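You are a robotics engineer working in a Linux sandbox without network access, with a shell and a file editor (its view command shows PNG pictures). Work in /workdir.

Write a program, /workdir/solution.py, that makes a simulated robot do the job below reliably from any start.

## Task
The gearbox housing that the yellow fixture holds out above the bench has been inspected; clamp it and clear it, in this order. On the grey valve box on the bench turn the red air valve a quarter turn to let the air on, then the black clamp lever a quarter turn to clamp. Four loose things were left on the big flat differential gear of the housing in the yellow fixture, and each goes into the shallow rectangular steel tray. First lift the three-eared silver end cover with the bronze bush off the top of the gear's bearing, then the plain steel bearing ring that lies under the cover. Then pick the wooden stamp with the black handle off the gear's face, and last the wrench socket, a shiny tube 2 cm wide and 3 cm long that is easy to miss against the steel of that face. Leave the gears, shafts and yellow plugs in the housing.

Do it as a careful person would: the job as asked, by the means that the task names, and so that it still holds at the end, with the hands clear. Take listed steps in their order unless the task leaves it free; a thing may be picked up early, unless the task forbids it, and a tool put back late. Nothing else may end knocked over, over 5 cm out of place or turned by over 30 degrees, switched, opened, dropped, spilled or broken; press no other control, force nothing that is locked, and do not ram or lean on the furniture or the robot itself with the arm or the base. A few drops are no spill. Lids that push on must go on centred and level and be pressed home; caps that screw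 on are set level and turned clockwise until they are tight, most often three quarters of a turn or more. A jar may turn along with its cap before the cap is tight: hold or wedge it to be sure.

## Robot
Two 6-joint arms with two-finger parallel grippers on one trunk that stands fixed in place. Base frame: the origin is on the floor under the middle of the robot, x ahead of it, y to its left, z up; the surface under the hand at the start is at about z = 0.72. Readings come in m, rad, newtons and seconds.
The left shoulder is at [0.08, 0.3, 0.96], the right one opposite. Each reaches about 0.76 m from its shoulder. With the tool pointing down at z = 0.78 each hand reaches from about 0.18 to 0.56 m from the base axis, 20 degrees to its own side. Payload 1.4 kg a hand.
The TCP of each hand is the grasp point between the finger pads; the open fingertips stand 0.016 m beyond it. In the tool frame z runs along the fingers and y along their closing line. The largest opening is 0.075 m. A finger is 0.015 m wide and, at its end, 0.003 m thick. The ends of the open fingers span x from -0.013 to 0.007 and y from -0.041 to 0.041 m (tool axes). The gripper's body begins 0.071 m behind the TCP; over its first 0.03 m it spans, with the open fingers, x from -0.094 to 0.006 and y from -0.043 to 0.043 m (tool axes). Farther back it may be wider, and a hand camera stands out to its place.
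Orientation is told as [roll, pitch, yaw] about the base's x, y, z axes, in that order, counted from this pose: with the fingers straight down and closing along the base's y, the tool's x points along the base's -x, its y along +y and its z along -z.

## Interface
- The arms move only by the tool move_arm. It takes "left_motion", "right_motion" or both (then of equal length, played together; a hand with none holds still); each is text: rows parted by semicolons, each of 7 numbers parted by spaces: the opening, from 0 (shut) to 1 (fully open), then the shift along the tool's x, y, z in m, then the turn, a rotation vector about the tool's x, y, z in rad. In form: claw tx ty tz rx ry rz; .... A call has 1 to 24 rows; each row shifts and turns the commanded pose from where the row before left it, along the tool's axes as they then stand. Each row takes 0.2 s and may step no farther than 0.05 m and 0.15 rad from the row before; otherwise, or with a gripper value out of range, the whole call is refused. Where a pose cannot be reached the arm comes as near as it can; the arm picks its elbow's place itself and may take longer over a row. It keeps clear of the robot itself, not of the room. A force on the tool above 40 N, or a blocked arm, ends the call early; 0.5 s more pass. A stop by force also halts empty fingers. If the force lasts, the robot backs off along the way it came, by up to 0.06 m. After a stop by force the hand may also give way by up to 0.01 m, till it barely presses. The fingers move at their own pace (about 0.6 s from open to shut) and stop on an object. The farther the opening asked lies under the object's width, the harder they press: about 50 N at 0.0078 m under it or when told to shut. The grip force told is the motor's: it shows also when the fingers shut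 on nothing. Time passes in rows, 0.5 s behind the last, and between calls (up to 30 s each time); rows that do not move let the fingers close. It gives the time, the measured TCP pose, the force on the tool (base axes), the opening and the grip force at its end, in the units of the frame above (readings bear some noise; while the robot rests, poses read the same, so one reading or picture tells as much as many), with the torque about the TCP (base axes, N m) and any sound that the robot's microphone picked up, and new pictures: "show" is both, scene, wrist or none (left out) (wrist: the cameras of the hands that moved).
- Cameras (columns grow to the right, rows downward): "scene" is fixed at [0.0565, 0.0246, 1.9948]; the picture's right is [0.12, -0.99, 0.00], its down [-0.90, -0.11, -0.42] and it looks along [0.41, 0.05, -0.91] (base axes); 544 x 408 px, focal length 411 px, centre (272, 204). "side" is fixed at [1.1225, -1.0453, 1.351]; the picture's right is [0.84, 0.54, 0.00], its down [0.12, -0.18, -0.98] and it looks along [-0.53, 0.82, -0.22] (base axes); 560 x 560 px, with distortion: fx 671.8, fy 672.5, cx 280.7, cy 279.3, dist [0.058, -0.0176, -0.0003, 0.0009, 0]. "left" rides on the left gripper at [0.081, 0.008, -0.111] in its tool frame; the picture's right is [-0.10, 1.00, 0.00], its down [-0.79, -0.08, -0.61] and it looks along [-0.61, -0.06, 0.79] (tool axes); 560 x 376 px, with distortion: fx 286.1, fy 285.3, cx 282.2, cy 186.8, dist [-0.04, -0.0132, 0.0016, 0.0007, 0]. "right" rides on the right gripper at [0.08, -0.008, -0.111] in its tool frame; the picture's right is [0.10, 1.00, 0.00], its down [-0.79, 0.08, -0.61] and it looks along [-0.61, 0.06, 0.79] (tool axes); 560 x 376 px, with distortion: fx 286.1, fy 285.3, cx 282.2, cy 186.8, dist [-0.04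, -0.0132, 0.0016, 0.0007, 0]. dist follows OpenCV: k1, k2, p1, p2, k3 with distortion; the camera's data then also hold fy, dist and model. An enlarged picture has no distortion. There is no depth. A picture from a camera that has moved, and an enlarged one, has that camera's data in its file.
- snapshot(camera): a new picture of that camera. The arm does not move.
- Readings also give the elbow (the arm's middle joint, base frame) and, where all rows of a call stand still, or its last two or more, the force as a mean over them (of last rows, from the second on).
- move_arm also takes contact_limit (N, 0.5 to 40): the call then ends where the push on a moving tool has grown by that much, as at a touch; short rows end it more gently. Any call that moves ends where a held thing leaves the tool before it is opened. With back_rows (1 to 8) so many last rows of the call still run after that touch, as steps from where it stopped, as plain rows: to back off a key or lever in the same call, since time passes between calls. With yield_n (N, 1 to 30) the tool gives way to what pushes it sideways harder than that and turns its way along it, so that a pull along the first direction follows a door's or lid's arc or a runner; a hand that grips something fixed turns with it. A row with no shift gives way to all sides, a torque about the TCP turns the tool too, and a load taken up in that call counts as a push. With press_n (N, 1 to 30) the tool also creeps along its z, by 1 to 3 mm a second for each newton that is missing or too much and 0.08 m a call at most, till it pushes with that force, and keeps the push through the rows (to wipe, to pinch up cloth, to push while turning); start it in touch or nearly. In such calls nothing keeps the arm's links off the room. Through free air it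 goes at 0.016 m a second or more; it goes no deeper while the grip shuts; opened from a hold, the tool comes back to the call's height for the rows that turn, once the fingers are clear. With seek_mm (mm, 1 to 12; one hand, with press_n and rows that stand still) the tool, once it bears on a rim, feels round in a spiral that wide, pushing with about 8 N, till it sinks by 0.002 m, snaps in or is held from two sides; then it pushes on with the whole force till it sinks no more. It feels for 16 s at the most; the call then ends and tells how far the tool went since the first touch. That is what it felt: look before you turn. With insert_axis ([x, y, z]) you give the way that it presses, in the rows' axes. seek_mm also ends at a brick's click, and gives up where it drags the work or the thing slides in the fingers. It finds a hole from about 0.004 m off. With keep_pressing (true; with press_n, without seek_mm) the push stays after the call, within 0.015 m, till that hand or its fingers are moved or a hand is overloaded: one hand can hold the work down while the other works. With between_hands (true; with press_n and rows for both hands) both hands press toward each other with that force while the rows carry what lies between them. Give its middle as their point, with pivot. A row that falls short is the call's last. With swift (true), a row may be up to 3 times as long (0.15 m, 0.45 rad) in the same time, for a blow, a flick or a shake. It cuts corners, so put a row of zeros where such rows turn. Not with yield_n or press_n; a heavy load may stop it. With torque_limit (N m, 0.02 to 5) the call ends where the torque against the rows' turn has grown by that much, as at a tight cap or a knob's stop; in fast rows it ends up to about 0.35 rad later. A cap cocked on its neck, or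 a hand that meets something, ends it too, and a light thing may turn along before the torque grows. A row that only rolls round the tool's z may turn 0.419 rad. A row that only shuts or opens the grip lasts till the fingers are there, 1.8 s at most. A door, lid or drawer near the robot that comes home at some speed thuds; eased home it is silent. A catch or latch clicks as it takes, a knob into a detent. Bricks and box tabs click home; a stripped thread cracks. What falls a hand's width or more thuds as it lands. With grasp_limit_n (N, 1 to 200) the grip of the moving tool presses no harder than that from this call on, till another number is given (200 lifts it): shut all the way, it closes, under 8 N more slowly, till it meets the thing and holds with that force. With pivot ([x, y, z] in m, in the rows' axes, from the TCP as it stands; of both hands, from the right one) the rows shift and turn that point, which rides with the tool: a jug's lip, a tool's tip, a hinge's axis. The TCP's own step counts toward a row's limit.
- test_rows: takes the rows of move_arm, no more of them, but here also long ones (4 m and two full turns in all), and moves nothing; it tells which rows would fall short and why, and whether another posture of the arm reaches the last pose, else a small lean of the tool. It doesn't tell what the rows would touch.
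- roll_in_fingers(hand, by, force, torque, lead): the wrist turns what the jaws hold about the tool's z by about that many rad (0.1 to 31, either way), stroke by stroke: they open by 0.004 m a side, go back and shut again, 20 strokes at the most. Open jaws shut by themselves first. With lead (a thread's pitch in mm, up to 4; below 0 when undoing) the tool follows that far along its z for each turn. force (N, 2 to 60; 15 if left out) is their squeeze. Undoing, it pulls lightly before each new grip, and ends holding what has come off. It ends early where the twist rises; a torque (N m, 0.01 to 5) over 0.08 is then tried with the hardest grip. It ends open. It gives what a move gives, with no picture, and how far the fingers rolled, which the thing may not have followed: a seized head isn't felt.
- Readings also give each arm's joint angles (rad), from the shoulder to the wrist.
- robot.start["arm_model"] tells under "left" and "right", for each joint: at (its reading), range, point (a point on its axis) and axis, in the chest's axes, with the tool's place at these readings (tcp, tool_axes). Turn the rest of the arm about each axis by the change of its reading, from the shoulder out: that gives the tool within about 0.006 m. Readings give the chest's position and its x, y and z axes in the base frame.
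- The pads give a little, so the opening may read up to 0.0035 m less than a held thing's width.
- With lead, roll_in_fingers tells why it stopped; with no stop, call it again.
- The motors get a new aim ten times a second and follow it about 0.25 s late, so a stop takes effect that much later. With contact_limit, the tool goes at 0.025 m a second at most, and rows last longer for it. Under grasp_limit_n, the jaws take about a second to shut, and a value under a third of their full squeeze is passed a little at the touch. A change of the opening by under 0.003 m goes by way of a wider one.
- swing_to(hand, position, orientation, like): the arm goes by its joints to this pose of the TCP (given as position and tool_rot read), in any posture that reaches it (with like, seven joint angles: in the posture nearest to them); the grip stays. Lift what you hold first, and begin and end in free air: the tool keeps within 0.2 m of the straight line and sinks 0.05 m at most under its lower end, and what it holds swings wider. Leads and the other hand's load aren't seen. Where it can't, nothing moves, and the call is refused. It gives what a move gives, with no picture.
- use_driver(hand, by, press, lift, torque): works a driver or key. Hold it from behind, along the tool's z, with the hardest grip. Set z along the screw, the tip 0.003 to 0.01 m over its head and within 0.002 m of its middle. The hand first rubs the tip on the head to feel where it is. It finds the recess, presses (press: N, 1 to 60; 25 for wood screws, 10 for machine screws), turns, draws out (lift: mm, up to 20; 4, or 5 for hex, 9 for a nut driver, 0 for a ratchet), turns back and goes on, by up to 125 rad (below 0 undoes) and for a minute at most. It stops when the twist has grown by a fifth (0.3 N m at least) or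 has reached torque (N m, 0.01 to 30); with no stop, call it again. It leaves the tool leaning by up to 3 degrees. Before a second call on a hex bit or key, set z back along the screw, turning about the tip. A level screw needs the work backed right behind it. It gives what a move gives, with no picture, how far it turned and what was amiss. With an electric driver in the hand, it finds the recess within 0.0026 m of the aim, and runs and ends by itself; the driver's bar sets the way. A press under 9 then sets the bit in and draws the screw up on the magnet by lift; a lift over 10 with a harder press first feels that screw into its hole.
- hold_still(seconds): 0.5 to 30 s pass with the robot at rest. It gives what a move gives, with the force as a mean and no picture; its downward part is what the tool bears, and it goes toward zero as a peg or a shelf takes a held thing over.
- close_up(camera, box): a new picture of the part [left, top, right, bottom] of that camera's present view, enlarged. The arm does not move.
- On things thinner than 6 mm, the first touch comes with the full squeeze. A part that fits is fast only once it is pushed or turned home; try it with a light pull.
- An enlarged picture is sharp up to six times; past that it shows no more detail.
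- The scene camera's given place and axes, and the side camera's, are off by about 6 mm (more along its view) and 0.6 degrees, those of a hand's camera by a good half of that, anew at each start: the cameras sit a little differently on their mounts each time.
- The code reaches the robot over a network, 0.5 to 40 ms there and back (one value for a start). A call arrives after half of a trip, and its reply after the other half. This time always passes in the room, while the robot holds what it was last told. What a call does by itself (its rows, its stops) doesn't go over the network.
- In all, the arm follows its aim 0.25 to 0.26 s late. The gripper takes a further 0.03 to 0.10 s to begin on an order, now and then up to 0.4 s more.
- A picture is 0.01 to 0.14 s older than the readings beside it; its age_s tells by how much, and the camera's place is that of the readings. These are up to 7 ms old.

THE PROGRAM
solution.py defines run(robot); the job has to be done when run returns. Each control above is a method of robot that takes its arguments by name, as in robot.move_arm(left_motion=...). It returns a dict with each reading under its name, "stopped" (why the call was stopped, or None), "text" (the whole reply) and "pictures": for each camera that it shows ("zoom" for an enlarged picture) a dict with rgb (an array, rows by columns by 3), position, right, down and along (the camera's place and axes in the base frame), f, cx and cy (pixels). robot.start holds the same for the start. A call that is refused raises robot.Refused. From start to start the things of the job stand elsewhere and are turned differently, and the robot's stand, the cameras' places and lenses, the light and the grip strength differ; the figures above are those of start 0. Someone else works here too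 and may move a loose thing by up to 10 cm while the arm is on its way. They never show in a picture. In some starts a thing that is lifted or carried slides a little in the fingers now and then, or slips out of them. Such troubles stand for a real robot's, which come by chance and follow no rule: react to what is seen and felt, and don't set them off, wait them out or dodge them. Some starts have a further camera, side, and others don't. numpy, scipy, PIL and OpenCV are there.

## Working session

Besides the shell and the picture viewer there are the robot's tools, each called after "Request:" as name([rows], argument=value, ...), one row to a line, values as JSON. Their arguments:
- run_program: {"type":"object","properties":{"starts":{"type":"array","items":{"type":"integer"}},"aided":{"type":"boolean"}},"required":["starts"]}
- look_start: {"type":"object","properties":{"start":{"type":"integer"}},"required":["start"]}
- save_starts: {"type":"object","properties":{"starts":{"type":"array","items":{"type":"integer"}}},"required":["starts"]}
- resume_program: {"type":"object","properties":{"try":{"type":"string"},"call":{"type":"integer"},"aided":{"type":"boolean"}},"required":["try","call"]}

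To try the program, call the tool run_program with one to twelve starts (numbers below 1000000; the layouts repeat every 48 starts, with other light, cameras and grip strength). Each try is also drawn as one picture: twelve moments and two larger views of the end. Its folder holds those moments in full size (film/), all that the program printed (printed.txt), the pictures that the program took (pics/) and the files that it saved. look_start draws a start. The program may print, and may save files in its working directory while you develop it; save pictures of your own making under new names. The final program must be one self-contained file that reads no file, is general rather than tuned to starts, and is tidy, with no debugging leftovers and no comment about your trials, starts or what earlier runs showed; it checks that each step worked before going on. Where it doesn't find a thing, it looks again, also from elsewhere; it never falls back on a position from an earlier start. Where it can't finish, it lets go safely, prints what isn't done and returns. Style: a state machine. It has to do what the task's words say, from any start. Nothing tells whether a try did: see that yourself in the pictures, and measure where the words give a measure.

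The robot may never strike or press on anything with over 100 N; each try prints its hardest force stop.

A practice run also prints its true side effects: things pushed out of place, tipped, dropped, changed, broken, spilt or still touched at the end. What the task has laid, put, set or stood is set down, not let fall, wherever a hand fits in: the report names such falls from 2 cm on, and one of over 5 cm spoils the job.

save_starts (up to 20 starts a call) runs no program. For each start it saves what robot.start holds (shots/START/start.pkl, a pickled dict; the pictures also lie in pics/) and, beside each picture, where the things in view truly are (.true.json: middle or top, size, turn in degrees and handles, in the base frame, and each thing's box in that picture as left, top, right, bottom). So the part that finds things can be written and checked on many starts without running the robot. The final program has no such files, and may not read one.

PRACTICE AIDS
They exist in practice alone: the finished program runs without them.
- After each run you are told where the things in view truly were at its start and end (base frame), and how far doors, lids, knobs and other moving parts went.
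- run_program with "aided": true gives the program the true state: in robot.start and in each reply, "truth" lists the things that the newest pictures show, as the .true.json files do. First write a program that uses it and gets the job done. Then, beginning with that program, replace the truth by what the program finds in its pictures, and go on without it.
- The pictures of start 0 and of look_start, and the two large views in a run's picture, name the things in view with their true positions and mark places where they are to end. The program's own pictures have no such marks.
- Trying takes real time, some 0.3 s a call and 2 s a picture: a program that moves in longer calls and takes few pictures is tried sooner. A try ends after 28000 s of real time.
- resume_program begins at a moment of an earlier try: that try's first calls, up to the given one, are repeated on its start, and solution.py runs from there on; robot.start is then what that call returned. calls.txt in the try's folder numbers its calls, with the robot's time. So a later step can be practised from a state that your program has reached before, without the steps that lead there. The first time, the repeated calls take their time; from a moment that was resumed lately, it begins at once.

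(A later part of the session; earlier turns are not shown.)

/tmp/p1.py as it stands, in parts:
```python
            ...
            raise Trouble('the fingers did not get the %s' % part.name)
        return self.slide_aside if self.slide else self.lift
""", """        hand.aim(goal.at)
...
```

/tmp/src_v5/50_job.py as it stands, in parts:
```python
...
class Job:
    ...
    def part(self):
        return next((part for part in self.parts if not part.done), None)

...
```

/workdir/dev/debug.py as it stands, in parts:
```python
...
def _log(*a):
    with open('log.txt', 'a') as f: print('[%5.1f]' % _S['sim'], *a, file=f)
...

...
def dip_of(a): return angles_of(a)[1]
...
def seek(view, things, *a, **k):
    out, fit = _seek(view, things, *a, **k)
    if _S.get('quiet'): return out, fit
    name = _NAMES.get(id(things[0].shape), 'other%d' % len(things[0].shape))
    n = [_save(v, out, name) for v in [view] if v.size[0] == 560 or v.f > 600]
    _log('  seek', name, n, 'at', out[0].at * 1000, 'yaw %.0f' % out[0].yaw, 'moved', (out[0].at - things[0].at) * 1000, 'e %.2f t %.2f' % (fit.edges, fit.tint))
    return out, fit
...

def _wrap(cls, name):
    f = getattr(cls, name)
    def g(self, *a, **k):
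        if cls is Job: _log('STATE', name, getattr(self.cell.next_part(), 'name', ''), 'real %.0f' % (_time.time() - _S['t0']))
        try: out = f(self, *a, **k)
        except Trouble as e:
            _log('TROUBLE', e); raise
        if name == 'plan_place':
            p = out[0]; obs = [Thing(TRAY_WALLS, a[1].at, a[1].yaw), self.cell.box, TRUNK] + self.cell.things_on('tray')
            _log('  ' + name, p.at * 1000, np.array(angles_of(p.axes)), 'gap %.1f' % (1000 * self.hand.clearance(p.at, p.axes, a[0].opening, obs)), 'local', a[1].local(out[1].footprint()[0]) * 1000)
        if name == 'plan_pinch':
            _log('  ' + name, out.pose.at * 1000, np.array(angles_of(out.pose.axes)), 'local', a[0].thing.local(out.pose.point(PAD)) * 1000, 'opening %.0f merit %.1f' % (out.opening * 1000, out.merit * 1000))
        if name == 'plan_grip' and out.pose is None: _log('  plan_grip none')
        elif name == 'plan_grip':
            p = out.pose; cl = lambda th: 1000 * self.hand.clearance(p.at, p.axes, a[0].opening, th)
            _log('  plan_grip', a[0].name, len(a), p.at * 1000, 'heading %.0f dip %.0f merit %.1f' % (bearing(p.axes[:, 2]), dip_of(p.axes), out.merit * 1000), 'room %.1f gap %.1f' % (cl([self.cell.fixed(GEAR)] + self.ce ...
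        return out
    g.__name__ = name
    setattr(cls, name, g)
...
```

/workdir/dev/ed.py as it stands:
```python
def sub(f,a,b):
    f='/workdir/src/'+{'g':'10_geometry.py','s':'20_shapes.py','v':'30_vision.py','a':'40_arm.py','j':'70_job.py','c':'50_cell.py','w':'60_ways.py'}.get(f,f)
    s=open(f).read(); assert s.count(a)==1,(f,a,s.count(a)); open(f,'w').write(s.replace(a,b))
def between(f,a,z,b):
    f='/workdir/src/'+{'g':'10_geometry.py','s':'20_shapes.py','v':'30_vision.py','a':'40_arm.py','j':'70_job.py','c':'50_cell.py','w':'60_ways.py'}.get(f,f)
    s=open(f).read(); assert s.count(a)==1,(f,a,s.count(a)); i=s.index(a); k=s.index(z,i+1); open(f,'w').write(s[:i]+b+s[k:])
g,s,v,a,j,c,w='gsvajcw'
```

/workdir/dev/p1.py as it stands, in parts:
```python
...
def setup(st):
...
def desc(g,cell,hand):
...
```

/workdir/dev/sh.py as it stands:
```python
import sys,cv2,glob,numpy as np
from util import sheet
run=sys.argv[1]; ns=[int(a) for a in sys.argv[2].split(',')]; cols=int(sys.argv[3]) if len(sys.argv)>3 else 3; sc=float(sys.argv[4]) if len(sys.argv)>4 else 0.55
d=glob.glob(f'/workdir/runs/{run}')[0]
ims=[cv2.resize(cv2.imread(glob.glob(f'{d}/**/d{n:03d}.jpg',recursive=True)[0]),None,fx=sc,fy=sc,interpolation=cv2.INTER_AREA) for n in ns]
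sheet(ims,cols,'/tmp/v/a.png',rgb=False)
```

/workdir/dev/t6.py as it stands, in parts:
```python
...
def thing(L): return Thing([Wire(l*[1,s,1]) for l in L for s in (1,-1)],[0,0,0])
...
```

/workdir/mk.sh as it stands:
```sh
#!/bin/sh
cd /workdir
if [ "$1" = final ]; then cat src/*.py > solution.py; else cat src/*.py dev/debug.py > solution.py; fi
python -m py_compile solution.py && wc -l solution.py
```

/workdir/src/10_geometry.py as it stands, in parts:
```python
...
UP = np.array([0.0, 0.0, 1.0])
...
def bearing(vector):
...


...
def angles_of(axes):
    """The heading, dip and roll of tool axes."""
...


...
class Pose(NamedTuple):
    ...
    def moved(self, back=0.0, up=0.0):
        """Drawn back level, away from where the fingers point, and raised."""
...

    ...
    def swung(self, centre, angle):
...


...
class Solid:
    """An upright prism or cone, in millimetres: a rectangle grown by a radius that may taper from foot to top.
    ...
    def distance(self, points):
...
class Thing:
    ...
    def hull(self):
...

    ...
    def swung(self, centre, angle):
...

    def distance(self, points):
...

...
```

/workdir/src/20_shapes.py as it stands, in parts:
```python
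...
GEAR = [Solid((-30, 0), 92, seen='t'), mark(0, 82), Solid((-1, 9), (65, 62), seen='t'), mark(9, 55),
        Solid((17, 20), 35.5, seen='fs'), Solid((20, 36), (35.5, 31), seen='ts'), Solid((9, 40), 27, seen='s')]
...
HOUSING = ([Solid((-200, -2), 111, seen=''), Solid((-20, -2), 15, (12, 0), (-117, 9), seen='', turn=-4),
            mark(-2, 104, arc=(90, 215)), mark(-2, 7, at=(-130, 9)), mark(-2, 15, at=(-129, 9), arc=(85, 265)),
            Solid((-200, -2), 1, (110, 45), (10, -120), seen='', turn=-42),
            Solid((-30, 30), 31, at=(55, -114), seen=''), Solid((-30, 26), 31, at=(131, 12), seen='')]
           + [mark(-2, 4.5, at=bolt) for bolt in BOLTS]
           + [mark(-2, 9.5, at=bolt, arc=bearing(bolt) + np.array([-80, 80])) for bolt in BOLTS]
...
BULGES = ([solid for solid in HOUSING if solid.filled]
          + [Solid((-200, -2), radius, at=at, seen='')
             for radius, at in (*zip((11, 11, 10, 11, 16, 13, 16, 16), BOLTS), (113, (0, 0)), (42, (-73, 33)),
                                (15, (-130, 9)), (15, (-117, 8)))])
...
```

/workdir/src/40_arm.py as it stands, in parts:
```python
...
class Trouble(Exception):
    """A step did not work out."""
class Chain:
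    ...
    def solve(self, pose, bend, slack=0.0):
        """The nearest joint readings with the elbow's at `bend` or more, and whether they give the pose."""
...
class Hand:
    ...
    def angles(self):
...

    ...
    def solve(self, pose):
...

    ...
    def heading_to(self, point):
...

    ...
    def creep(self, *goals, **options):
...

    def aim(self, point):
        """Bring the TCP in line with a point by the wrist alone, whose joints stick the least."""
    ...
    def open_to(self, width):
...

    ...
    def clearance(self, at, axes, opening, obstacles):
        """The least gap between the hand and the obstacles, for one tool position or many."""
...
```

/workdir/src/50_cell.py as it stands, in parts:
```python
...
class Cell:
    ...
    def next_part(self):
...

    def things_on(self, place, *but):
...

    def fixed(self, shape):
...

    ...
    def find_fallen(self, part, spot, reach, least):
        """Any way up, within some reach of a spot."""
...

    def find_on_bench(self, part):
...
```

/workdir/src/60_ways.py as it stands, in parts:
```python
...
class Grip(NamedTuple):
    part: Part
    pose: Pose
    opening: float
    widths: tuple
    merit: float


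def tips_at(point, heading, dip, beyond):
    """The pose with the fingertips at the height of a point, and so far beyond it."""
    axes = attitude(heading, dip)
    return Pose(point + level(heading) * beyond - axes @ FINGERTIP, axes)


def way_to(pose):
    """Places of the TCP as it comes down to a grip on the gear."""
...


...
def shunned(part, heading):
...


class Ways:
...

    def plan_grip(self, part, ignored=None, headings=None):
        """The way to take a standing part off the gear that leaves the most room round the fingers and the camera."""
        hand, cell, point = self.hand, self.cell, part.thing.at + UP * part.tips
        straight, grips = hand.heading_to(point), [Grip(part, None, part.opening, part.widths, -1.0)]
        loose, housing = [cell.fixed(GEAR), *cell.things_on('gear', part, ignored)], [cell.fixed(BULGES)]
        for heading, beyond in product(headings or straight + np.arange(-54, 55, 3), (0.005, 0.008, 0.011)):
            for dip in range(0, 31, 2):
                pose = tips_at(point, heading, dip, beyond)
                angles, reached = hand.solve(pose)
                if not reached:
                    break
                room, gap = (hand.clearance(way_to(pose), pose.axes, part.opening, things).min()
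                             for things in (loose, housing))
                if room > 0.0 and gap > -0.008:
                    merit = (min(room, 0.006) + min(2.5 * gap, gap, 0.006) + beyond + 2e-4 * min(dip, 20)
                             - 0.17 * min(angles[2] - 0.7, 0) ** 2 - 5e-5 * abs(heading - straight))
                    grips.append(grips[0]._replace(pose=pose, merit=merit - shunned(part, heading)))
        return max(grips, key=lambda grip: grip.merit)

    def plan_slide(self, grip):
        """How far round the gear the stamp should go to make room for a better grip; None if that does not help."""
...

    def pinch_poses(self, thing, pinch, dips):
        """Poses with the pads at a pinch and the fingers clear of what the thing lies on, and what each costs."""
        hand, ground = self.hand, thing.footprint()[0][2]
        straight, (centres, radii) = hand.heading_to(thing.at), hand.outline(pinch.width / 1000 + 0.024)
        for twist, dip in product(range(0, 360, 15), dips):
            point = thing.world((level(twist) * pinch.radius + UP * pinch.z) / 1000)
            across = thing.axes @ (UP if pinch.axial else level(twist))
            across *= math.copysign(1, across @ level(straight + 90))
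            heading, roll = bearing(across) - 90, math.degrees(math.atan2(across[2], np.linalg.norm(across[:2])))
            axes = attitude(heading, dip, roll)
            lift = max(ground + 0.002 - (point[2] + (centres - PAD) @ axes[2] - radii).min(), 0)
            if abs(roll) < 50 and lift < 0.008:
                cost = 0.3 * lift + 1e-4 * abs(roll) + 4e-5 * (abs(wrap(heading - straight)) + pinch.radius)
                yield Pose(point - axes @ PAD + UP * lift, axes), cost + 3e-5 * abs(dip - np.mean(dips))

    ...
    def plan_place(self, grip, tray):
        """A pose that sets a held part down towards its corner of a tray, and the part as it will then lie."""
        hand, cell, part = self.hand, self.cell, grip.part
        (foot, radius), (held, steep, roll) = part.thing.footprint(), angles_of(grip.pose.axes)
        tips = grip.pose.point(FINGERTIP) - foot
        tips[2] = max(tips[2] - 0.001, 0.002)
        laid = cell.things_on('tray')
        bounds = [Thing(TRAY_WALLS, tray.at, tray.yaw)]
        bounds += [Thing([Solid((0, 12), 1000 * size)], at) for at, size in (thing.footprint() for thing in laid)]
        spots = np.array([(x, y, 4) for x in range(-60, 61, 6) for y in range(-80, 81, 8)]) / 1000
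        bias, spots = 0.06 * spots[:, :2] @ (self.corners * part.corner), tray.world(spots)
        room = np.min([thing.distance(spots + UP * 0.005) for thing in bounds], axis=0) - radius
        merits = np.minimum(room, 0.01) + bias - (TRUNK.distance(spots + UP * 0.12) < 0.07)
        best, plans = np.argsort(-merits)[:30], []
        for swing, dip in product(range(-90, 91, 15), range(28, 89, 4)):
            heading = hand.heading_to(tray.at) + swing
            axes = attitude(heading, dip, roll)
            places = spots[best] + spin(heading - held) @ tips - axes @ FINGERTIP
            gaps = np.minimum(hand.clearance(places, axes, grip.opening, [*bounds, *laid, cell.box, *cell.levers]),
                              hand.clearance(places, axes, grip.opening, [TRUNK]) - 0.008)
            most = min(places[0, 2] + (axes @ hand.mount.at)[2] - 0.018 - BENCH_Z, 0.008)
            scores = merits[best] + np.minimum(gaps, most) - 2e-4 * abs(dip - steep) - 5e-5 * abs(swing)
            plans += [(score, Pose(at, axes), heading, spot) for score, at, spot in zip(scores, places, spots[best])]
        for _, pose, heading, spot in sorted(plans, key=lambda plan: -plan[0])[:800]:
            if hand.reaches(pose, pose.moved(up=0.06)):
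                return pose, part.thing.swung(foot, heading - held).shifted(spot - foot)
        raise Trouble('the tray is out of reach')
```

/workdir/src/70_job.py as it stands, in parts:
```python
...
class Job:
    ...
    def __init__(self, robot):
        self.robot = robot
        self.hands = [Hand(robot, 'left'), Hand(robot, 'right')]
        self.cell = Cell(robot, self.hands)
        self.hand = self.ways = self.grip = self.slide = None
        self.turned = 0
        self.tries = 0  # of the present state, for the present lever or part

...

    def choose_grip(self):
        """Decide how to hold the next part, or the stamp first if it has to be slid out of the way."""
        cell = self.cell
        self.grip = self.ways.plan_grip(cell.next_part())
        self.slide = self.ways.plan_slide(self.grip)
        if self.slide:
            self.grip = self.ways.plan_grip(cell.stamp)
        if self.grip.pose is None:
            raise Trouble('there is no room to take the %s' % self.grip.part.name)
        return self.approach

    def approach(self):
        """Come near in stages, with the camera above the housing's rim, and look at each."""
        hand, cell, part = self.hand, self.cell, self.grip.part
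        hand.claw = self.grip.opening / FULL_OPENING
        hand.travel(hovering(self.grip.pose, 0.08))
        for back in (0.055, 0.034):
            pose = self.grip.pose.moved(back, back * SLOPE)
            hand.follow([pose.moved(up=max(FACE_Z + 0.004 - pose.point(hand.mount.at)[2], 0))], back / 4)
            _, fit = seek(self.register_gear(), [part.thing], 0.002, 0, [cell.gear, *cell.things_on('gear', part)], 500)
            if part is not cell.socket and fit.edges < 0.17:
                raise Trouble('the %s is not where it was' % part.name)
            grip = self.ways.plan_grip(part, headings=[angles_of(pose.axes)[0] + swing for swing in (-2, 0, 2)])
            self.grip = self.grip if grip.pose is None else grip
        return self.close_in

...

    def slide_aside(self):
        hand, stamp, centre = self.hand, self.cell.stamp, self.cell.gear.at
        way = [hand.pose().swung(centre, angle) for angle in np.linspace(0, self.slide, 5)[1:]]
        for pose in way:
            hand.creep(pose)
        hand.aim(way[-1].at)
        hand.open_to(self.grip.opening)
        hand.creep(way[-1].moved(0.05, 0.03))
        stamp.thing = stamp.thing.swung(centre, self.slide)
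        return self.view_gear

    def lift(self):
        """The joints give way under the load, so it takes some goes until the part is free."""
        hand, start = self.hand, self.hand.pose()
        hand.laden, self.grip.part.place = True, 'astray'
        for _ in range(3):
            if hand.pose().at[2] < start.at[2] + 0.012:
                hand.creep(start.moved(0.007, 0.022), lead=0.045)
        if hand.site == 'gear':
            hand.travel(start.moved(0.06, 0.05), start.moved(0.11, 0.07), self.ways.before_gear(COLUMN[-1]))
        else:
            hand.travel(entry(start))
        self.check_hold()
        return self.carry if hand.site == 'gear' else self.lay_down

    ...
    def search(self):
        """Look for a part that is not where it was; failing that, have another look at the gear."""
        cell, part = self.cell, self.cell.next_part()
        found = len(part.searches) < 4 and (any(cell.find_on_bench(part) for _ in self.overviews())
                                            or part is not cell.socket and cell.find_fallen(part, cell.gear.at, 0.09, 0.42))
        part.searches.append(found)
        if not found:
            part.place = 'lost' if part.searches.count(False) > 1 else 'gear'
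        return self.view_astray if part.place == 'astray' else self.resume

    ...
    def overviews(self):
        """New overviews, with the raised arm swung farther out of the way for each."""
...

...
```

```bash
cd /workdir/dev; export PYTHONPATH=.:$PYTHONPATH; cat > /tmp/e1.py <<'EOF'
from ed import *
between(w,"    def plan_grip(self, part, ignored=None, headings=None):","    def pinch_poses(",'''    def grips(self, part, headings=None, slide=0, ignored=None):
        """Ways to hold a part that stands on the gear, and to slide it some degrees round the gear's axis.

        Their merit is in the room round the fingers and the camera, a deep hold, and a bent elbow."""
        hand, cell, point = self.hand, self.cell, part.thing.at + UP * part.tips
        straight = hand.heading_to(point)
        loose, housing = [cell.fixed(GEAR), *cell.things_on('gear', part, ignored)], [cell.fixed(BULGES)]
        for heading, beyond in product(headings or straight + np.arange(-54, 55, 3), (0.005, 0.008, 0.011)):
            for dip in range(0, 31, 2):
                pose = tips_at(point, heading, dip, beyond)
                ends = [pose.swung(cell.gear.at, angle) for angle in {0, slide}]
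                solved = [hand.solve(end) for end in ends]
                if not all(reached for _, reached in solved):
                    break
                room, gap = (min(hand.clearance(way_to(end), end.axes, part.opening, things).min() for end in ends)
                             for things in (loose, housing))
                if room > 0.0 and gap > -0.008:
                    stretch = max(0.7 - min(angles[2] for angles, _ in solved), 0)
                    merit = (min(room, 0.006) + min(2.5 * gap, gap, 0.006) + beyond + 2e-4 * min(dip, 20)
                             - 0.17 * stretch ** 2 - 5e-5 * abs(heading - straight) - shunned(part, heading))
                    yield Grip(part, pose, part.opening, part.widths, merit, slide)

    def plan_slide(self, part, least):
        """A grip that slides the stamp to where it leaves a part a grip of more than some merit, or None."""
        hand, stamp, centre = self.hand, self.cell.stamp, self.cell.gear.at
        free, merits = sorted(self.grips(part, ignored=stamp), key=lambda grip: -grip.merit)[:250], {}
        for sense in (1, -1):
            for angle in sense * np.arange(16, 81, 8):
                slid = stamp.thing.swung(centre, angle)
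                if any(slid.distance(thing.at) < 0.025 for thing in self.cell.things_on('gear', stamp, part)):
                    break
                rooms = [hand.clearance(way_to(grip.pose), grip.pose.axes, grip.opening, [slid]).min() for grip in free]
                merits[angle] = max([-1.0] + [grip.merit + min(room - 0.012, 0) for grip, room in zip(free, rooms)])
        for angle in sorted(merits, key=lambda angle: 1e-4 * abs(angle) - merits[angle]):
            grip = merits[angle] > least and best(self.grips(stamp, slide=angle))
            if grip and grip.merit > 0.018:
                return grip
        return None

    def plan_grip(self, part):
        """The best grip for a part on the gear; or one that slides the stamp aside, if that makes much more room."""
        grip, stamp = best(self.grips(part)), self.cell.stamp
        if part is self.cell.ring and stamp.thing and not (grip and grip.merit > 0.012):
            grip = self.plan_slide(part, grip.merit + 0.004 if grip else 0.0) or grip
        if not grip:
            raise Trouble('there is no room to take the %s' % part.name)
        return grip

''')
sub(w,"    merit: float\n","    merit: float\n    slide: float = 0  # degrees round the gear's axis, for a part that is to be slid and not lifted\n\n\ndef best(grips):\n    return max(grips, key=lambda grip: grip.merit, default=None)\n")
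sub(w,"        return max(grips, key=lambda grip: grip.merit)\n\n    def plan_place","        return best(grips)\n\n    def plan_place")
sub(w,"best, plans = np.argsort(-merits)[:30], []","top, plans = np.argsort(-merits)[:30], []")
s_=open('/workdir/src/60_ways.py').read().replace('spots[best]','spots[top]').replace('merits[best]','merits[top]'); open('/workdir/src/60_ways.py','w').write(s_)
between(j,"    def choose_grip(self):","    def approach(self):",'''    def choose_grip(self):
        self.grip = self.ways.plan_grip(self.cell.next_part())
        return self.approach

''')
sub(j,'''            grip = self.ways.plan_grip(part, headings=[angles_of(pose.axes)[0] + swing for swing in (-2, 0, 2)])
            self.grip = self.grip if grip.pose is None else grip
''','''            headings = [angles_of(pose.axes)[0] + swing for swing in (-2, 0, 2)]
            self.grip = best(self.ways.grips(part, headings, self.grip.slide)) or self.grip
''')
sub(j,"self.slide_aside if self.slide else","self.slide_aside if self.grip.slide else")
sub(j,"self.hand = self.ways = self.grip = self.slide = None","self.hand = self.ways = self.grip = None")
between(j,"    def slide_aside(self):","    def lift(self):",'''    def slide_aside(self):
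        """Take the stamp round the gear's face in short steps, for as long as the hand keeps to its way."""
        hand, stamp, centre, start = self.hand, self.cell.stamp, self.cell.gear.at, self.hand.pose()
        for angle in np.linspace(0, self.grip.slide, abs(self.grip.slide) // 8 + 1)[1:]:
            goal = start.swung(centre, angle)
            hand.creep(goal)
            if np.linalg.norm(hand.pose().at - goal.at) > 0.008:
                break
        hand.aim(goal.at)
        hand.open_to(self.grip.opening)
        hand.creep(hand.pose().moved(0.05, 0.03))
        stamp.thing = stamp.thing.swung(centre, angle)
        return self.view_gear

''')
between('../dev/debug.py',"        if name == 'plan_grip' and out.pose is None","        return out\n    g.__name__",'''        if name == 'plan_grip': _grip(self, out)
''')
sub('../dev/debug.py',"def _wrap(cls, name):",'''def _grip(self, out):
    p = out.pose; cl = lambda th: 1000 * self.hand.clearance(p.at, p.axes, out.opening, th)
    _log('  plan_grip', out.part.name, 'slide', out.slide, p.at * 1000, 'heading %.0f dip %.0f merit %.1f' % (bearing(p.axes[:, 2]), dip_of(p.axes), out.merit * 1000), 'room %.1f gap %.1f' % (cl([self.cell.fixed(GEAR)] + self.cell.things_on('gear', out.part)), cl([self.cell.fixed(BULGES)])), 'q', np.round(self.hand.solve(p)[0], 2).tolist())

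def _wrap(cls, name):''')
sub('../dev/debug.py',"        if cls is Job: _log(","        if name == 'close_in': _grip(self.ways, self.grip)\n        if cls is Job: _log(")
EOF
python /tmp/e1.py; cat > /tmp/p2.py <<'EOF'
from p1 import *
import sys
for st in map(int,sys.argv[1:]):
    cell,hand,w=setup(st); t=time.time(); cell.cover.place='tray'
    g=best(w.grips(cell.ring)); f=lambda g: desc(g,cell,hand) if g else 'none'
    out=[f(g)]
    s=w.plan_slide(cell.ring,g.merit+0.002 if g else 0)
    if s:
        out+=['slide %d '%s.slide+f(s)]; cell.stamp.thing=cell.stamp.thing.swung(cell.gear.at,s.slide); out+=[f(best(w.grips(cell.ring))),'stamp '+f(best(w.grips(cell.stamp)))]
    print(st,' | '.join(out),'%.0fs'%(time.time()-t),flush=True)
EOF
(OMP_NUM_THREADS=1 python /tmp/p2.py 19 7 &  OMP_NUM_THREADS=1 python /tmp/p2.py 4 2; wait);  sort -n /tmp/p1a.txt /tmp/p1b.txt | tail -6
```

```text
40 l dist 549 stamp at  +36 h  +0 d12 m 25.4 | h -39 d10 m 22.2 | h  -9 d20 m 26.4 | h  +0 d20 m 27.0 41s
41 l dist 549 stamp at  +36 h  +0 d12 m 25.4 | h -39 d10 m 22.2 | h  -9 d20 m 26.4 | h  -0 d20 m 27.0 40s
42 l dist 599 stamp at  +36 h  -0 d 6 m 20.7 | h -39 d 4 m 12.6 | h  -9 d12 m 18.2 | h  +0 d20 m 27.0 23s
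43 l dist 549 stamp at  +36 h  +0 d12 m 25.4 | h -39 d10 m 22.2 | h  -9 d20 m 26.3 | h  -0 d20 m 27.0 37s
44 l dist 549 stamp at  +36 h  +0 d12 m 25.4 | h -39 d10 m 22.2 | h  -9 d20 m 26.3 | h  +0 d20 m 27.0 40s
45 l dist 597 stamp at  +31 h  -0 d 6 m 21.4 | h -27 d 8 m  9.7 | h -15 d12 m 17.4 | h  -0 d20 m 27.0 26sTraceback (most recent call last):
  File "/tmp/p2.py", line 1, in <module>
    from p1 import *
  File "/tmp/p1.py", line 2, in <module>
    between(s, "BULGES = [", "RING = [", '''BULGES = ([solid for solid in HOUSING if solid.filled]
    ~~~~~~~^^^^^^^^^^^^^^^^^^^^^^^^^^^^^^^^^^^^^^^^^^^^^^^^^^^^^^^^^^^^^^^^^^^^^^^^^^^^^^^^^^^^^^^
              + [Solid((-200, -2), radius, at=at, seen='')
              ^^^^^^^^^^^^^^^^^^^^^^^^^^^^^^^^^^^^^^^^^^^^
                 for radius, at in (*zip((11, 11, 10, 11, 16, 13, 16, 16), BOLTS), (113, (0, 0)), (42, (-73, 33)),
                 ^^^^^^^^^^^^^^^^^^^^^^^^^^^^^^^^^^^^^^^^^^^^^^^^^^^^^^^^^^^^^^^^^^^^^^^^^^^^^^^^^^^^^^^^^^^^^^^^^
                                    (15, (-130, 9)), (15, (-117, 8)))])
                                    ^^^^^^^^^^^^^^^^^^^^^^^^^^^^^^^^^^^
    ''')
    ^^^^
  File "/workdir/dev/ed.py", line 6, in between
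    s=open(f).read(); assert s.count(a)==1,(f,a,s.count(a)); i=s.index(a); k=s.index(z,i+1); open(f,'w').write(s[:i]+b+s[k:])
                             ^^^^^^^^^^^^^
AssertionError: ('/workdir/src/20_shapes.py', 'BULGES = [', 0)
Traceback (most recent call last):
  File "/tmp/p2.py", line 1, in <module>
    from p1 import *
  File "/tmp/p1.py", line 2, in <module>
    between(s, "BULGES = [", "RING = [", '''BULGES = ([solid for solid in HOUSING if solid.filled]
    ~~~~~~~^^^^^^^^^^^^^^^^^^^^^^^^^^^^^^^^^^^^^^^^^^^^^^^^^^^^^^^^^^^^^^^^^^^^^^^^^^^^^^^^^^^^^^^
  File "/workdir/dev/ed.py", line 6, in between
    s=open(f).read(); assert s.count(a)==1,(f,a,s.count(a)); i=s.index(a); k=s.index(z,i+1); open(f,'w').write(s[:i]+b+s[k:])
                             ^^^^^^^^^^^^^
AssertionError: ('/workdir/src/20_shapes.py', 'BULGES = [', 0)
```

```bash
cd /workdir/dev; export PYTHONPATH=.:$PYTHONPATH; mkdir -p /tmp/old; mv /tmp/p2.py p2.py; mv /tmp/*.py /tmp/old/; (OMP_NUM_THREADS=1 python p2.py 19 7 &  OMP_NUM_THREADS=1 python p2.py 4 2; wait)
```

```text
4 h -27 d 8 m  9.6 | slide 24 h  -6 d16 m 25.9 | h -15 d12 m 17.4 | stamp h  -0 d18 m 26.6 57s
19 none | slide 72 h -48 d14 m 23.4 | h -21 d14 m 20.0 | stamp h  -0 d20 m 27.0 60s
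2 h -39 d 4 m 12.7 | slide 32 h  -9 d12 m 24.9 | h  -9 d12 m 18.2 | stamp h  -0 d16 m 26.1 38s
7 h -48 d 6 m 16.7 | slide 32 h  -6 d20 m 26.7 | h -21 d18 m 24.1 | stamp h  +0 d20 m 27.0 59s
```

```bash
cd /workdir/dev; export PYTHONPATH=.:$PYTHONPATH; python - <<'EOF'
from ed import *
sub(w,"""        for sense in (1, -1):
            for angle in sense * np.arange(16, 81, 8):
                slid = stamp.thing.swung(centre, angle)
                if any(slid.distance(thing.at) < 0.025 for thing in self.cell.things_on('gear', stamp, part)):
""","""        obstacles = [self.cell.fixed(HOUSING), *self.cell.things_on('gear', stamp, part)]
        for sense in (1, -1):
            for angle in sense * np.arange(8, 81, 8):
                slid = stamp.thing.swung(centre, angle)
                if min(thing.distance(slid.hull() + UP * 0.01).min() for thing in obstacles) < 0.006:
""")
EOF
(OMP_NUM_THREADS=1 python p2.py 19 &  OMP_NUM_THREADS=1 python p2.py 4; wait); cd ..; ./mk.sh; awk 'length>120' src/*.py
```

```text
4 h -27 d 8 m  9.6 | slide 24 h  -6 d16 m 25.9 | h -15 d12 m 17.4 | stamp h  -0 d18 m 26.6 54s
19 none | slide 56 h -33 d18 m 24.9 | h -21 d14 m 16.8 | stamp h  +0 d20 m 27.0 61s
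1649 solution.py
                                            or part is not cell.socket and cell.find_fallen(part, cell.gear.at, 0.09, 0.42))
```

```bash
cd /workdir; ls runs/040_start67/ | head -20; cd dev;  export PYTHONPATH=.:$PYTHONPATH; python sh.py 040_start67 56,58,59 3 0.6
```

```text
calls.txt
d001.jpg
d002.jpg
d003.jpg
d004.jpg
d005.jpg
d006.jpg
d007.jpg
d008.jpg
d009.jpg
d010.jpg
d011.jpg
d012.jpg
d013.jpg
d014.jpg
d015.jpg
d016.jpg
d017.jpg
d018.jpg
d019.jpg
```

View /tmp/v/a.png

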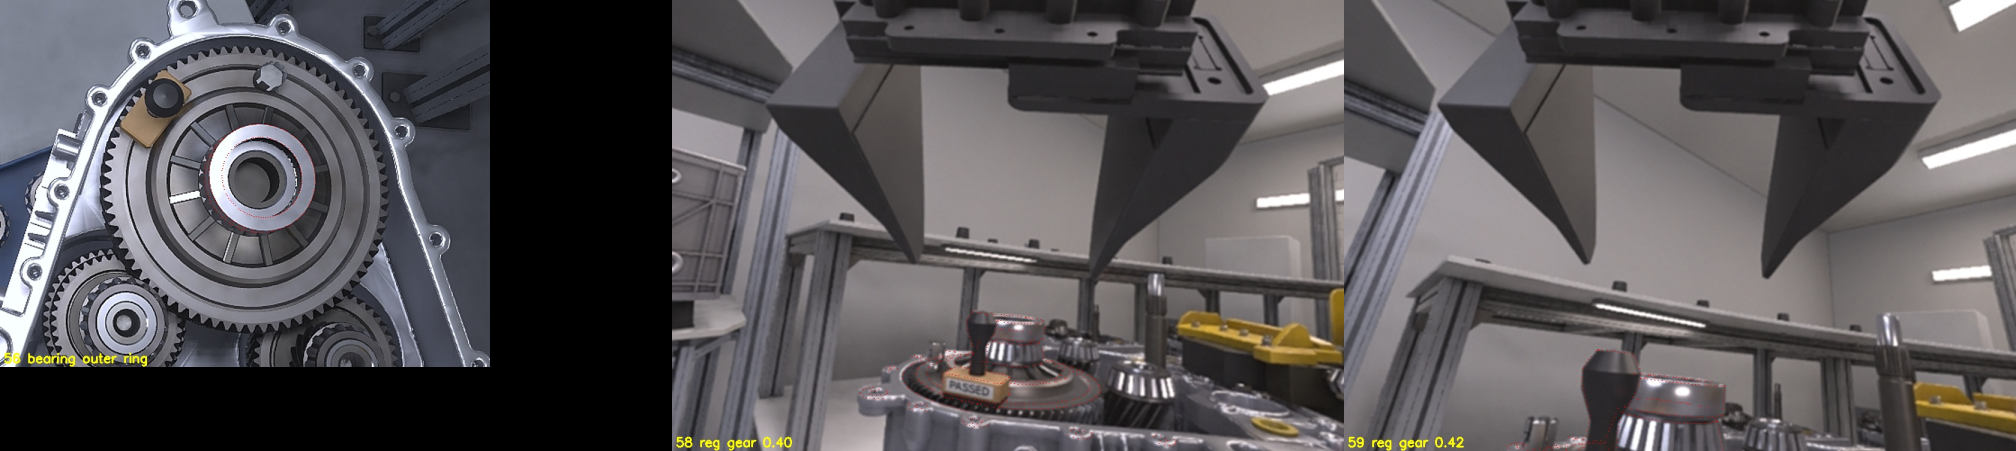

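```bash
cd /workdir/dev; export PYTHONPATH=.:$PYTHONPATH; python - <<'EOF'
from ed import *
sub(s,"""            Solid((-30, 30), 31, at=(55, -114), seen=''), Solid((-30, 26), 31, at=(131, 12), seen='')]
""","""            Solid((-30, 30), 31, at=(55, -114), seen=''), Solid((30, 100), 10, at=(55, -114), seen=''),
            Solid((-30, 26), 31, at=(131, 12), seen='')]
""")
sub(j,"""        found = len(part.searches) < 4 and (any(cell.find_on_bench(part) for _ in self.overviews())
                                            or part is not cell.socket and cell.find_fallen(part, cell.gear.at, 0.09, 0.42))
""","""        found = len(part.searches) < 4 and (any(cell.find_on_bench(part) for _ in self.overviews())
                                            or cell.find_toppled(part))
""")
f='/workdir/src/50_cell.py'
open(f,'a').write('''
    def find_toppled(self, part):
        """On the gear; the socket is too like the gear's own circles to be told from them as it lies."""
        return part is not self.socket and self.find_fallen(part, self.gear.at, 0.09, 0.42)
''')
EOF
cd ..; ./mk.sh; awk 'length>120' src/*.py; grep -h "seek other4\|seek other7\|seek steel" runs/040_*/log.txt | cut -c1-140 | head -70
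```

```text
1654 solution.py
[  0.0]   seek other4 [] at [ 882.8 -533.8  775. ] yaw -96 moved [-14.2  -5.5   0. ] e 0.04 t 0.52
[  0.0]   seek other4 [] at [626.7 -83.7 775. ] yaw 0 moved [ 0.6 20.7  0. ] e 0.66 t 0.91
[  0.0]   seek other4 [] at [1144.   -73.5  775. ] yaw -101 moved [-7.  -9.2  0. ] e 0.13 t 0.52
[  0.0]   seek other4 [] at [1340.  -528.1  775. ] yaw -89 moved [16.6 -4.   0. ] e 0.14 t 0.27
[  0.0]   seek other4 [1] at [626.5 -84.6 775. ] yaw 0 moved [-0.2 -0.8  0. ] e 0.70 t 0.99
[  0.0]   seek other7 [] at [ 672.5  296.  1161. ] yaw 0 moved [ 72.5 296.    0. ] e 0.38 t 0.42
[  0.0]   seek other7 [2] at [ 672.2  297.9 1161. ] yaw 0 moved [-0.3  2.   0. ] e 0.41 t 0.41
[  0.0]   seek steel drip tray [] at [ 385.7 -122.   720. ] yaw 1 moved [ -34.3 -122.     0. ] e 0.70 t 0.00
[  0.0]   seek steel drip tray [5] at [ 385.4 -121.2  720. ] yaw 1 moved [-0.3  0.8  0. ] e 0.65 t 0.00
[124.4]   seek steel drip tray [] at [ 385.6 -122.2  720. ] yaw 1 moved [ 0.2 -1.   0. ] e 0.70 t 0.00
[124.4]   seek steel drip tray [23] at [ 385.4 -121.2  720. ] yaw 1 moved [-0.2  1.   0. ] e 0.66 t 0.00
[255.2]   seek steel drip tray [] at [ 385.3 -122.3  720. ] yaw 1 moved [-0.2 -1.1  0. ] e 0.68 t 0.00
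[255.2]   seek steel drip tray [44] at [ 385.4 -121.2  720. ] yaw 1 moved [0.1 1.  0. ] e 0.65 t 0.00
[329.6]   seek steel drip tray [] at [ 385.3 -122.2  720. ] yaw 1 moved [-0.1 -0.9  0. ] e 0.69 t 0.00
[329.6]   seek steel drip tray [56] at [ 385.4 -120.8  720. ] yaw 1 moved [0.1 1.3 0. ] e 0.67 t 0.00
[404.7]   seek steel drip tray [] at [ 385.5 -122.   720. ] yaw 1 moved [ 0.1 -1.2  0. ] e 0.69 t 0.00
[404.7]   seek steel drip tray [66] at [ 385.3 -120.9  720. ] yaw 1 moved [-0.1  1.1  0. ] e 0.68 t 0.00
[  0.0]   seek other4 [] at [ 838.5 -491.5  775. ] yaw -7 moved [-4.4 -3.8  0. ] e 0.11 t 0.33
[  0.0]   seek other4 [] at [582.7 -33.  775. ] yaw 0 moved [ 1.3 21.7  0. ] e 0.68 t 0.75
[  0.0]   seek other4 [] at [1123.    47.4  775. ] yaw -107 moved [21.4  0.2  0. ] e 0.02 t 0.82
[  0.0]   seek other4 [] at [1281.7 -467.3  775. ] yaw -89 moved [ 14.  -10.6   0. ] e 0.18 t 0.00
[  0.0]   seek other4 [1] at [582.4 -33.1 775. ] yaw 0 moved [-0.3 -0.1  0. ] e 0.71 t 0.98
[  0.0]   seek other7 [] at [ 626.1  338.6 1161. ] yaw 0 moved [ 26.1 338.6   0. ] e 0.36 t 0.76
[  0.0]   seek other7 [2] at [ 625.3  341.3 1161. ] yaw 0 moved [-0.7  2.8  0. ] e 0.45 t 0.48
[  0.0]   seek steel drip tray [] at [400.9 -63.9 720. ] yaw 3 moved [-19.1 -63.9   0. ] e 0.43 t 0.00
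[  0.0]   seek steel drip tray [5] at [409.4 -66.2 720. ] yaw 4 moved [ 8.5 -2.3  0. ] e 0.61 t 0.00
[127.6]   seek steel drip tray [] at [400.9 -62.2 720. ] yaw 4 moved [-8.5  4.   0. ] e 0.43 t 0.00
[127.6]   seek steel drip tray [23] at [410.7 -58.8 720. ] yaw 4 moved [9.7 3.4 0. ] e 0.71 t 0.00
[299.3]   seek steel drip tray [] at [401.1 -62.1 720. ] yaw 4 moved [-9.5 -3.3  0. ] e 0.44 t 0.00
[299.3]   seek steel drip tray [47] at [410.8 -58.8 720. ] yaw 4 moved [9.6 3.3 0. ] e 0.71 t 0.00
[450.9]   seek steel drip tray [] at [401.4 -62.3 720. ] yaw 4 moved [-9.4 -3.5  0. ] e 0.42 t 0.00
[450.9]   seek steel drip tray [88] at [410.7 -58.7 720. ] yaw 4 moved [9.3 3.5 0. ] e 0.71 t 0.00
[  0.0]   seek other4 [] at [ 844.2 -486.7  775. ] yaw -22 moved [6.6 6.3 0. ] e 0.13 t 0.29
[  0.0]   seek other4 [] at [582.2 -32.  775. ] yaw -0 moved [ 1.6 21.8  0. ] e 0.66 t 0.81
[  0.0]   seek other4 [] at [1283.9 -464.6  775. ] yaw -92 moved [15.9  7.8  0. ] e 0.09 t 0.27
[  0.0]   seek other4 [] at [1165.    68.4  775. ] yaw -94 moved [38.3  9.   0. ] e 0.03 t 0.64
[  0.0]   seek other4 [1] at [581.7 -32.2 775. ] yaw -1 moved [-0.5 -0.2  0. ] e 0.69 t 0.98
[  0.0]   seek other7 [] at [ 633.8  346.  1161. ] yaw 0 moved [ 33.8 346.    0. ] e 0.34 t 0.70
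[  0.0]   seek other7 [2] at [ 631.1  346.7 1161. ] yaw 0 moved [-2.8  0.7  0. ] e 0.40 t 0.53
[  0.0]   seek steel drip tray [] at [338.9 -13.4 720. ] yaw 71 moved [-81.1 -13.4   0. ] e 0.61 t 0.00
[  0.0]   seek steel drip tray [5] at [337.  -16.5 720. ] yaw 71 moved [-1.9 -3.   0. ] e 0.64 t 0.00
[123.4]   seek steel drip tray [] at [339.1 -13.  720. ] yaw 70 moved [2.1 3.4 0. ] e 0.60 t 0.00
[123.4]   seek steel drip tray [23] at [338.3 -11.9 720. ] yaw 71 moved [-0.8  1.1  0. ] e 0.64 t 0.00
[202.9]   seek steel drip tray [] at [339.1 -13.4 720. ] yaw 70 moved [ 0.8 -1.4  0. ] e 0.62 t 0.00
[202.9]   seek steel drip tray [36] at [336.6 -16.3 720. ] yaw 71 moved [-2.6 -2.9  0. ] e 0.70 t 0.00
[278.2]   seek steel drip tray [] at [339.2 -13.  720. ] yaw 70 moved [2.6 3.3 0. ] e 0.60 t 0.00
[278.2]   seek steel drip tray [48] at [336.8 -16.4 720. ] yaw 71 moved [-2.3 -3.4  0. ] e 0.65 t 0.00
[362.8]   seek steel drip tray [] at [338.5 -13.7 720. ] yaw 71 moved [1.6 2.7 0. ] e 0.63 t 0.00
[362.8]   seek steel drip tray [58] at [336.5 -16.3 720. ] yaw 71 moved [-1.9 -2.7  0. ] e 0.71 t 0.00
[  0.0]   seek other4 [] at [ 843.6 -541.3  775. ] yaw -100 moved [-10.1  -4.1   0. ] e 0.10 t 0.53
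[  0.0]   seek other4 [] at [595.1 -87.9 775. ] yaw 0 moved [ 1.9 19.3  0. ] e 0.69 t 0.96
[  0.0]   seek other4 [] at [1224.2  -97.8  775. ] yaw -97 moved [23.9 -3.4  0. ] e 0.09 t 0.45
[  0.0]   seek other4 [] at [1320.5 -551.2  775. ] yaw -90 moved [31.6 -9.6  0. ] e 0.16 t 0.18
[  0.0]   seek other4 [1] at [594.8 -88.2 775. ] yaw -0 moved [-0.3 -0.3  0. ] e 0.69 t 0.99
[  0.0]   seek other7 [] at [ 643.6  293.  1161. ] yaw 0 moved [ 43.6 293.    0. ] e 0.36 t 0.67
[  0.0]   seek other7 [2] at [ 641.5  294.8 1161. ] yaw 0 moved [-2.1  1.8  0. ] e 0.39 t 0.54
[  0.0]   seek steel drip tray [] at [361.2  73.1 720. ] yaw -30 moved [-58.8  73.1   0. ] e 0.72 t 0.00
[  0.0]   seek steel drip tray [5] at [361.   72.7 720. ] yaw -31 moved [-0.1 -0.4  0. ] e 0.64 t 0.00
[130.3]   seek steel drip tray [] at [361.2  73.1 720. ] yaw -30 moved [0.2 0.4 0. ] e 0.74 t 0.00
[130.3]   seek steel drip tray [23] at [361.2  72.8 720. ] yaw -31 moved [-0.  -0.3  0. ] e 0.63 t 0.00
[205.3]   seek steel drip tray [] at [361.3  73.2 720. ] yaw -30 moved [0.1 0.4 0. ] e 0.74 t 0.00
[205.3]   seek steel drip tray [36] at [361.1  72.9 720. ] yaw -31 moved [-0.2 -0.3  0. ] e 0.64 t 0.00
[283.7]   seek steel drip tray [] at [361.2  73.2 720. ] yaw -30 moved [0.  0.3 0. ] e 0.73 t 0.00
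[283.7]   seek steel drip tray [48] at [360.8  72.4 720. ] yaw -31 moved [-0.3 -0.8  0. ] e 0.67 t 0.00
[361.9]   seek steel drip tray [] at [361.2  73.3 720. ] yaw -30 moved [0.4 0.9 0. ] e 0.73 t 0.00
[361.9]   seek steel drip tray [58] at [361.   72.1 720. ] yaw -30 moved [-0.2 -1.2  0. ] e 0.67 t 0.00
[  0.0]   seek other4 [] at [ 357.7 -533.1  775. ] yaw -45 moved [15.  15.7  0. ] e 0.54 t 0.98
[  0.0]   seek other4 [1] at [ 357.6 -532.8  775. ] yaw -44 moved [-0.1  0.3  0. ] e 0.52 t 0.98
[  0.0]   seek other7 [] at [ 657.9 -299.5 1161. ] yaw 0 moved [  57.9 -299.5    0. ] e 0.46 t 0.45
[  0.0]   seek other7 [2] at [ 656.3 -297.9 1161. ] yaw 0 moved [-1.6  1.6  0. ] e 0.34 t 0.28
```

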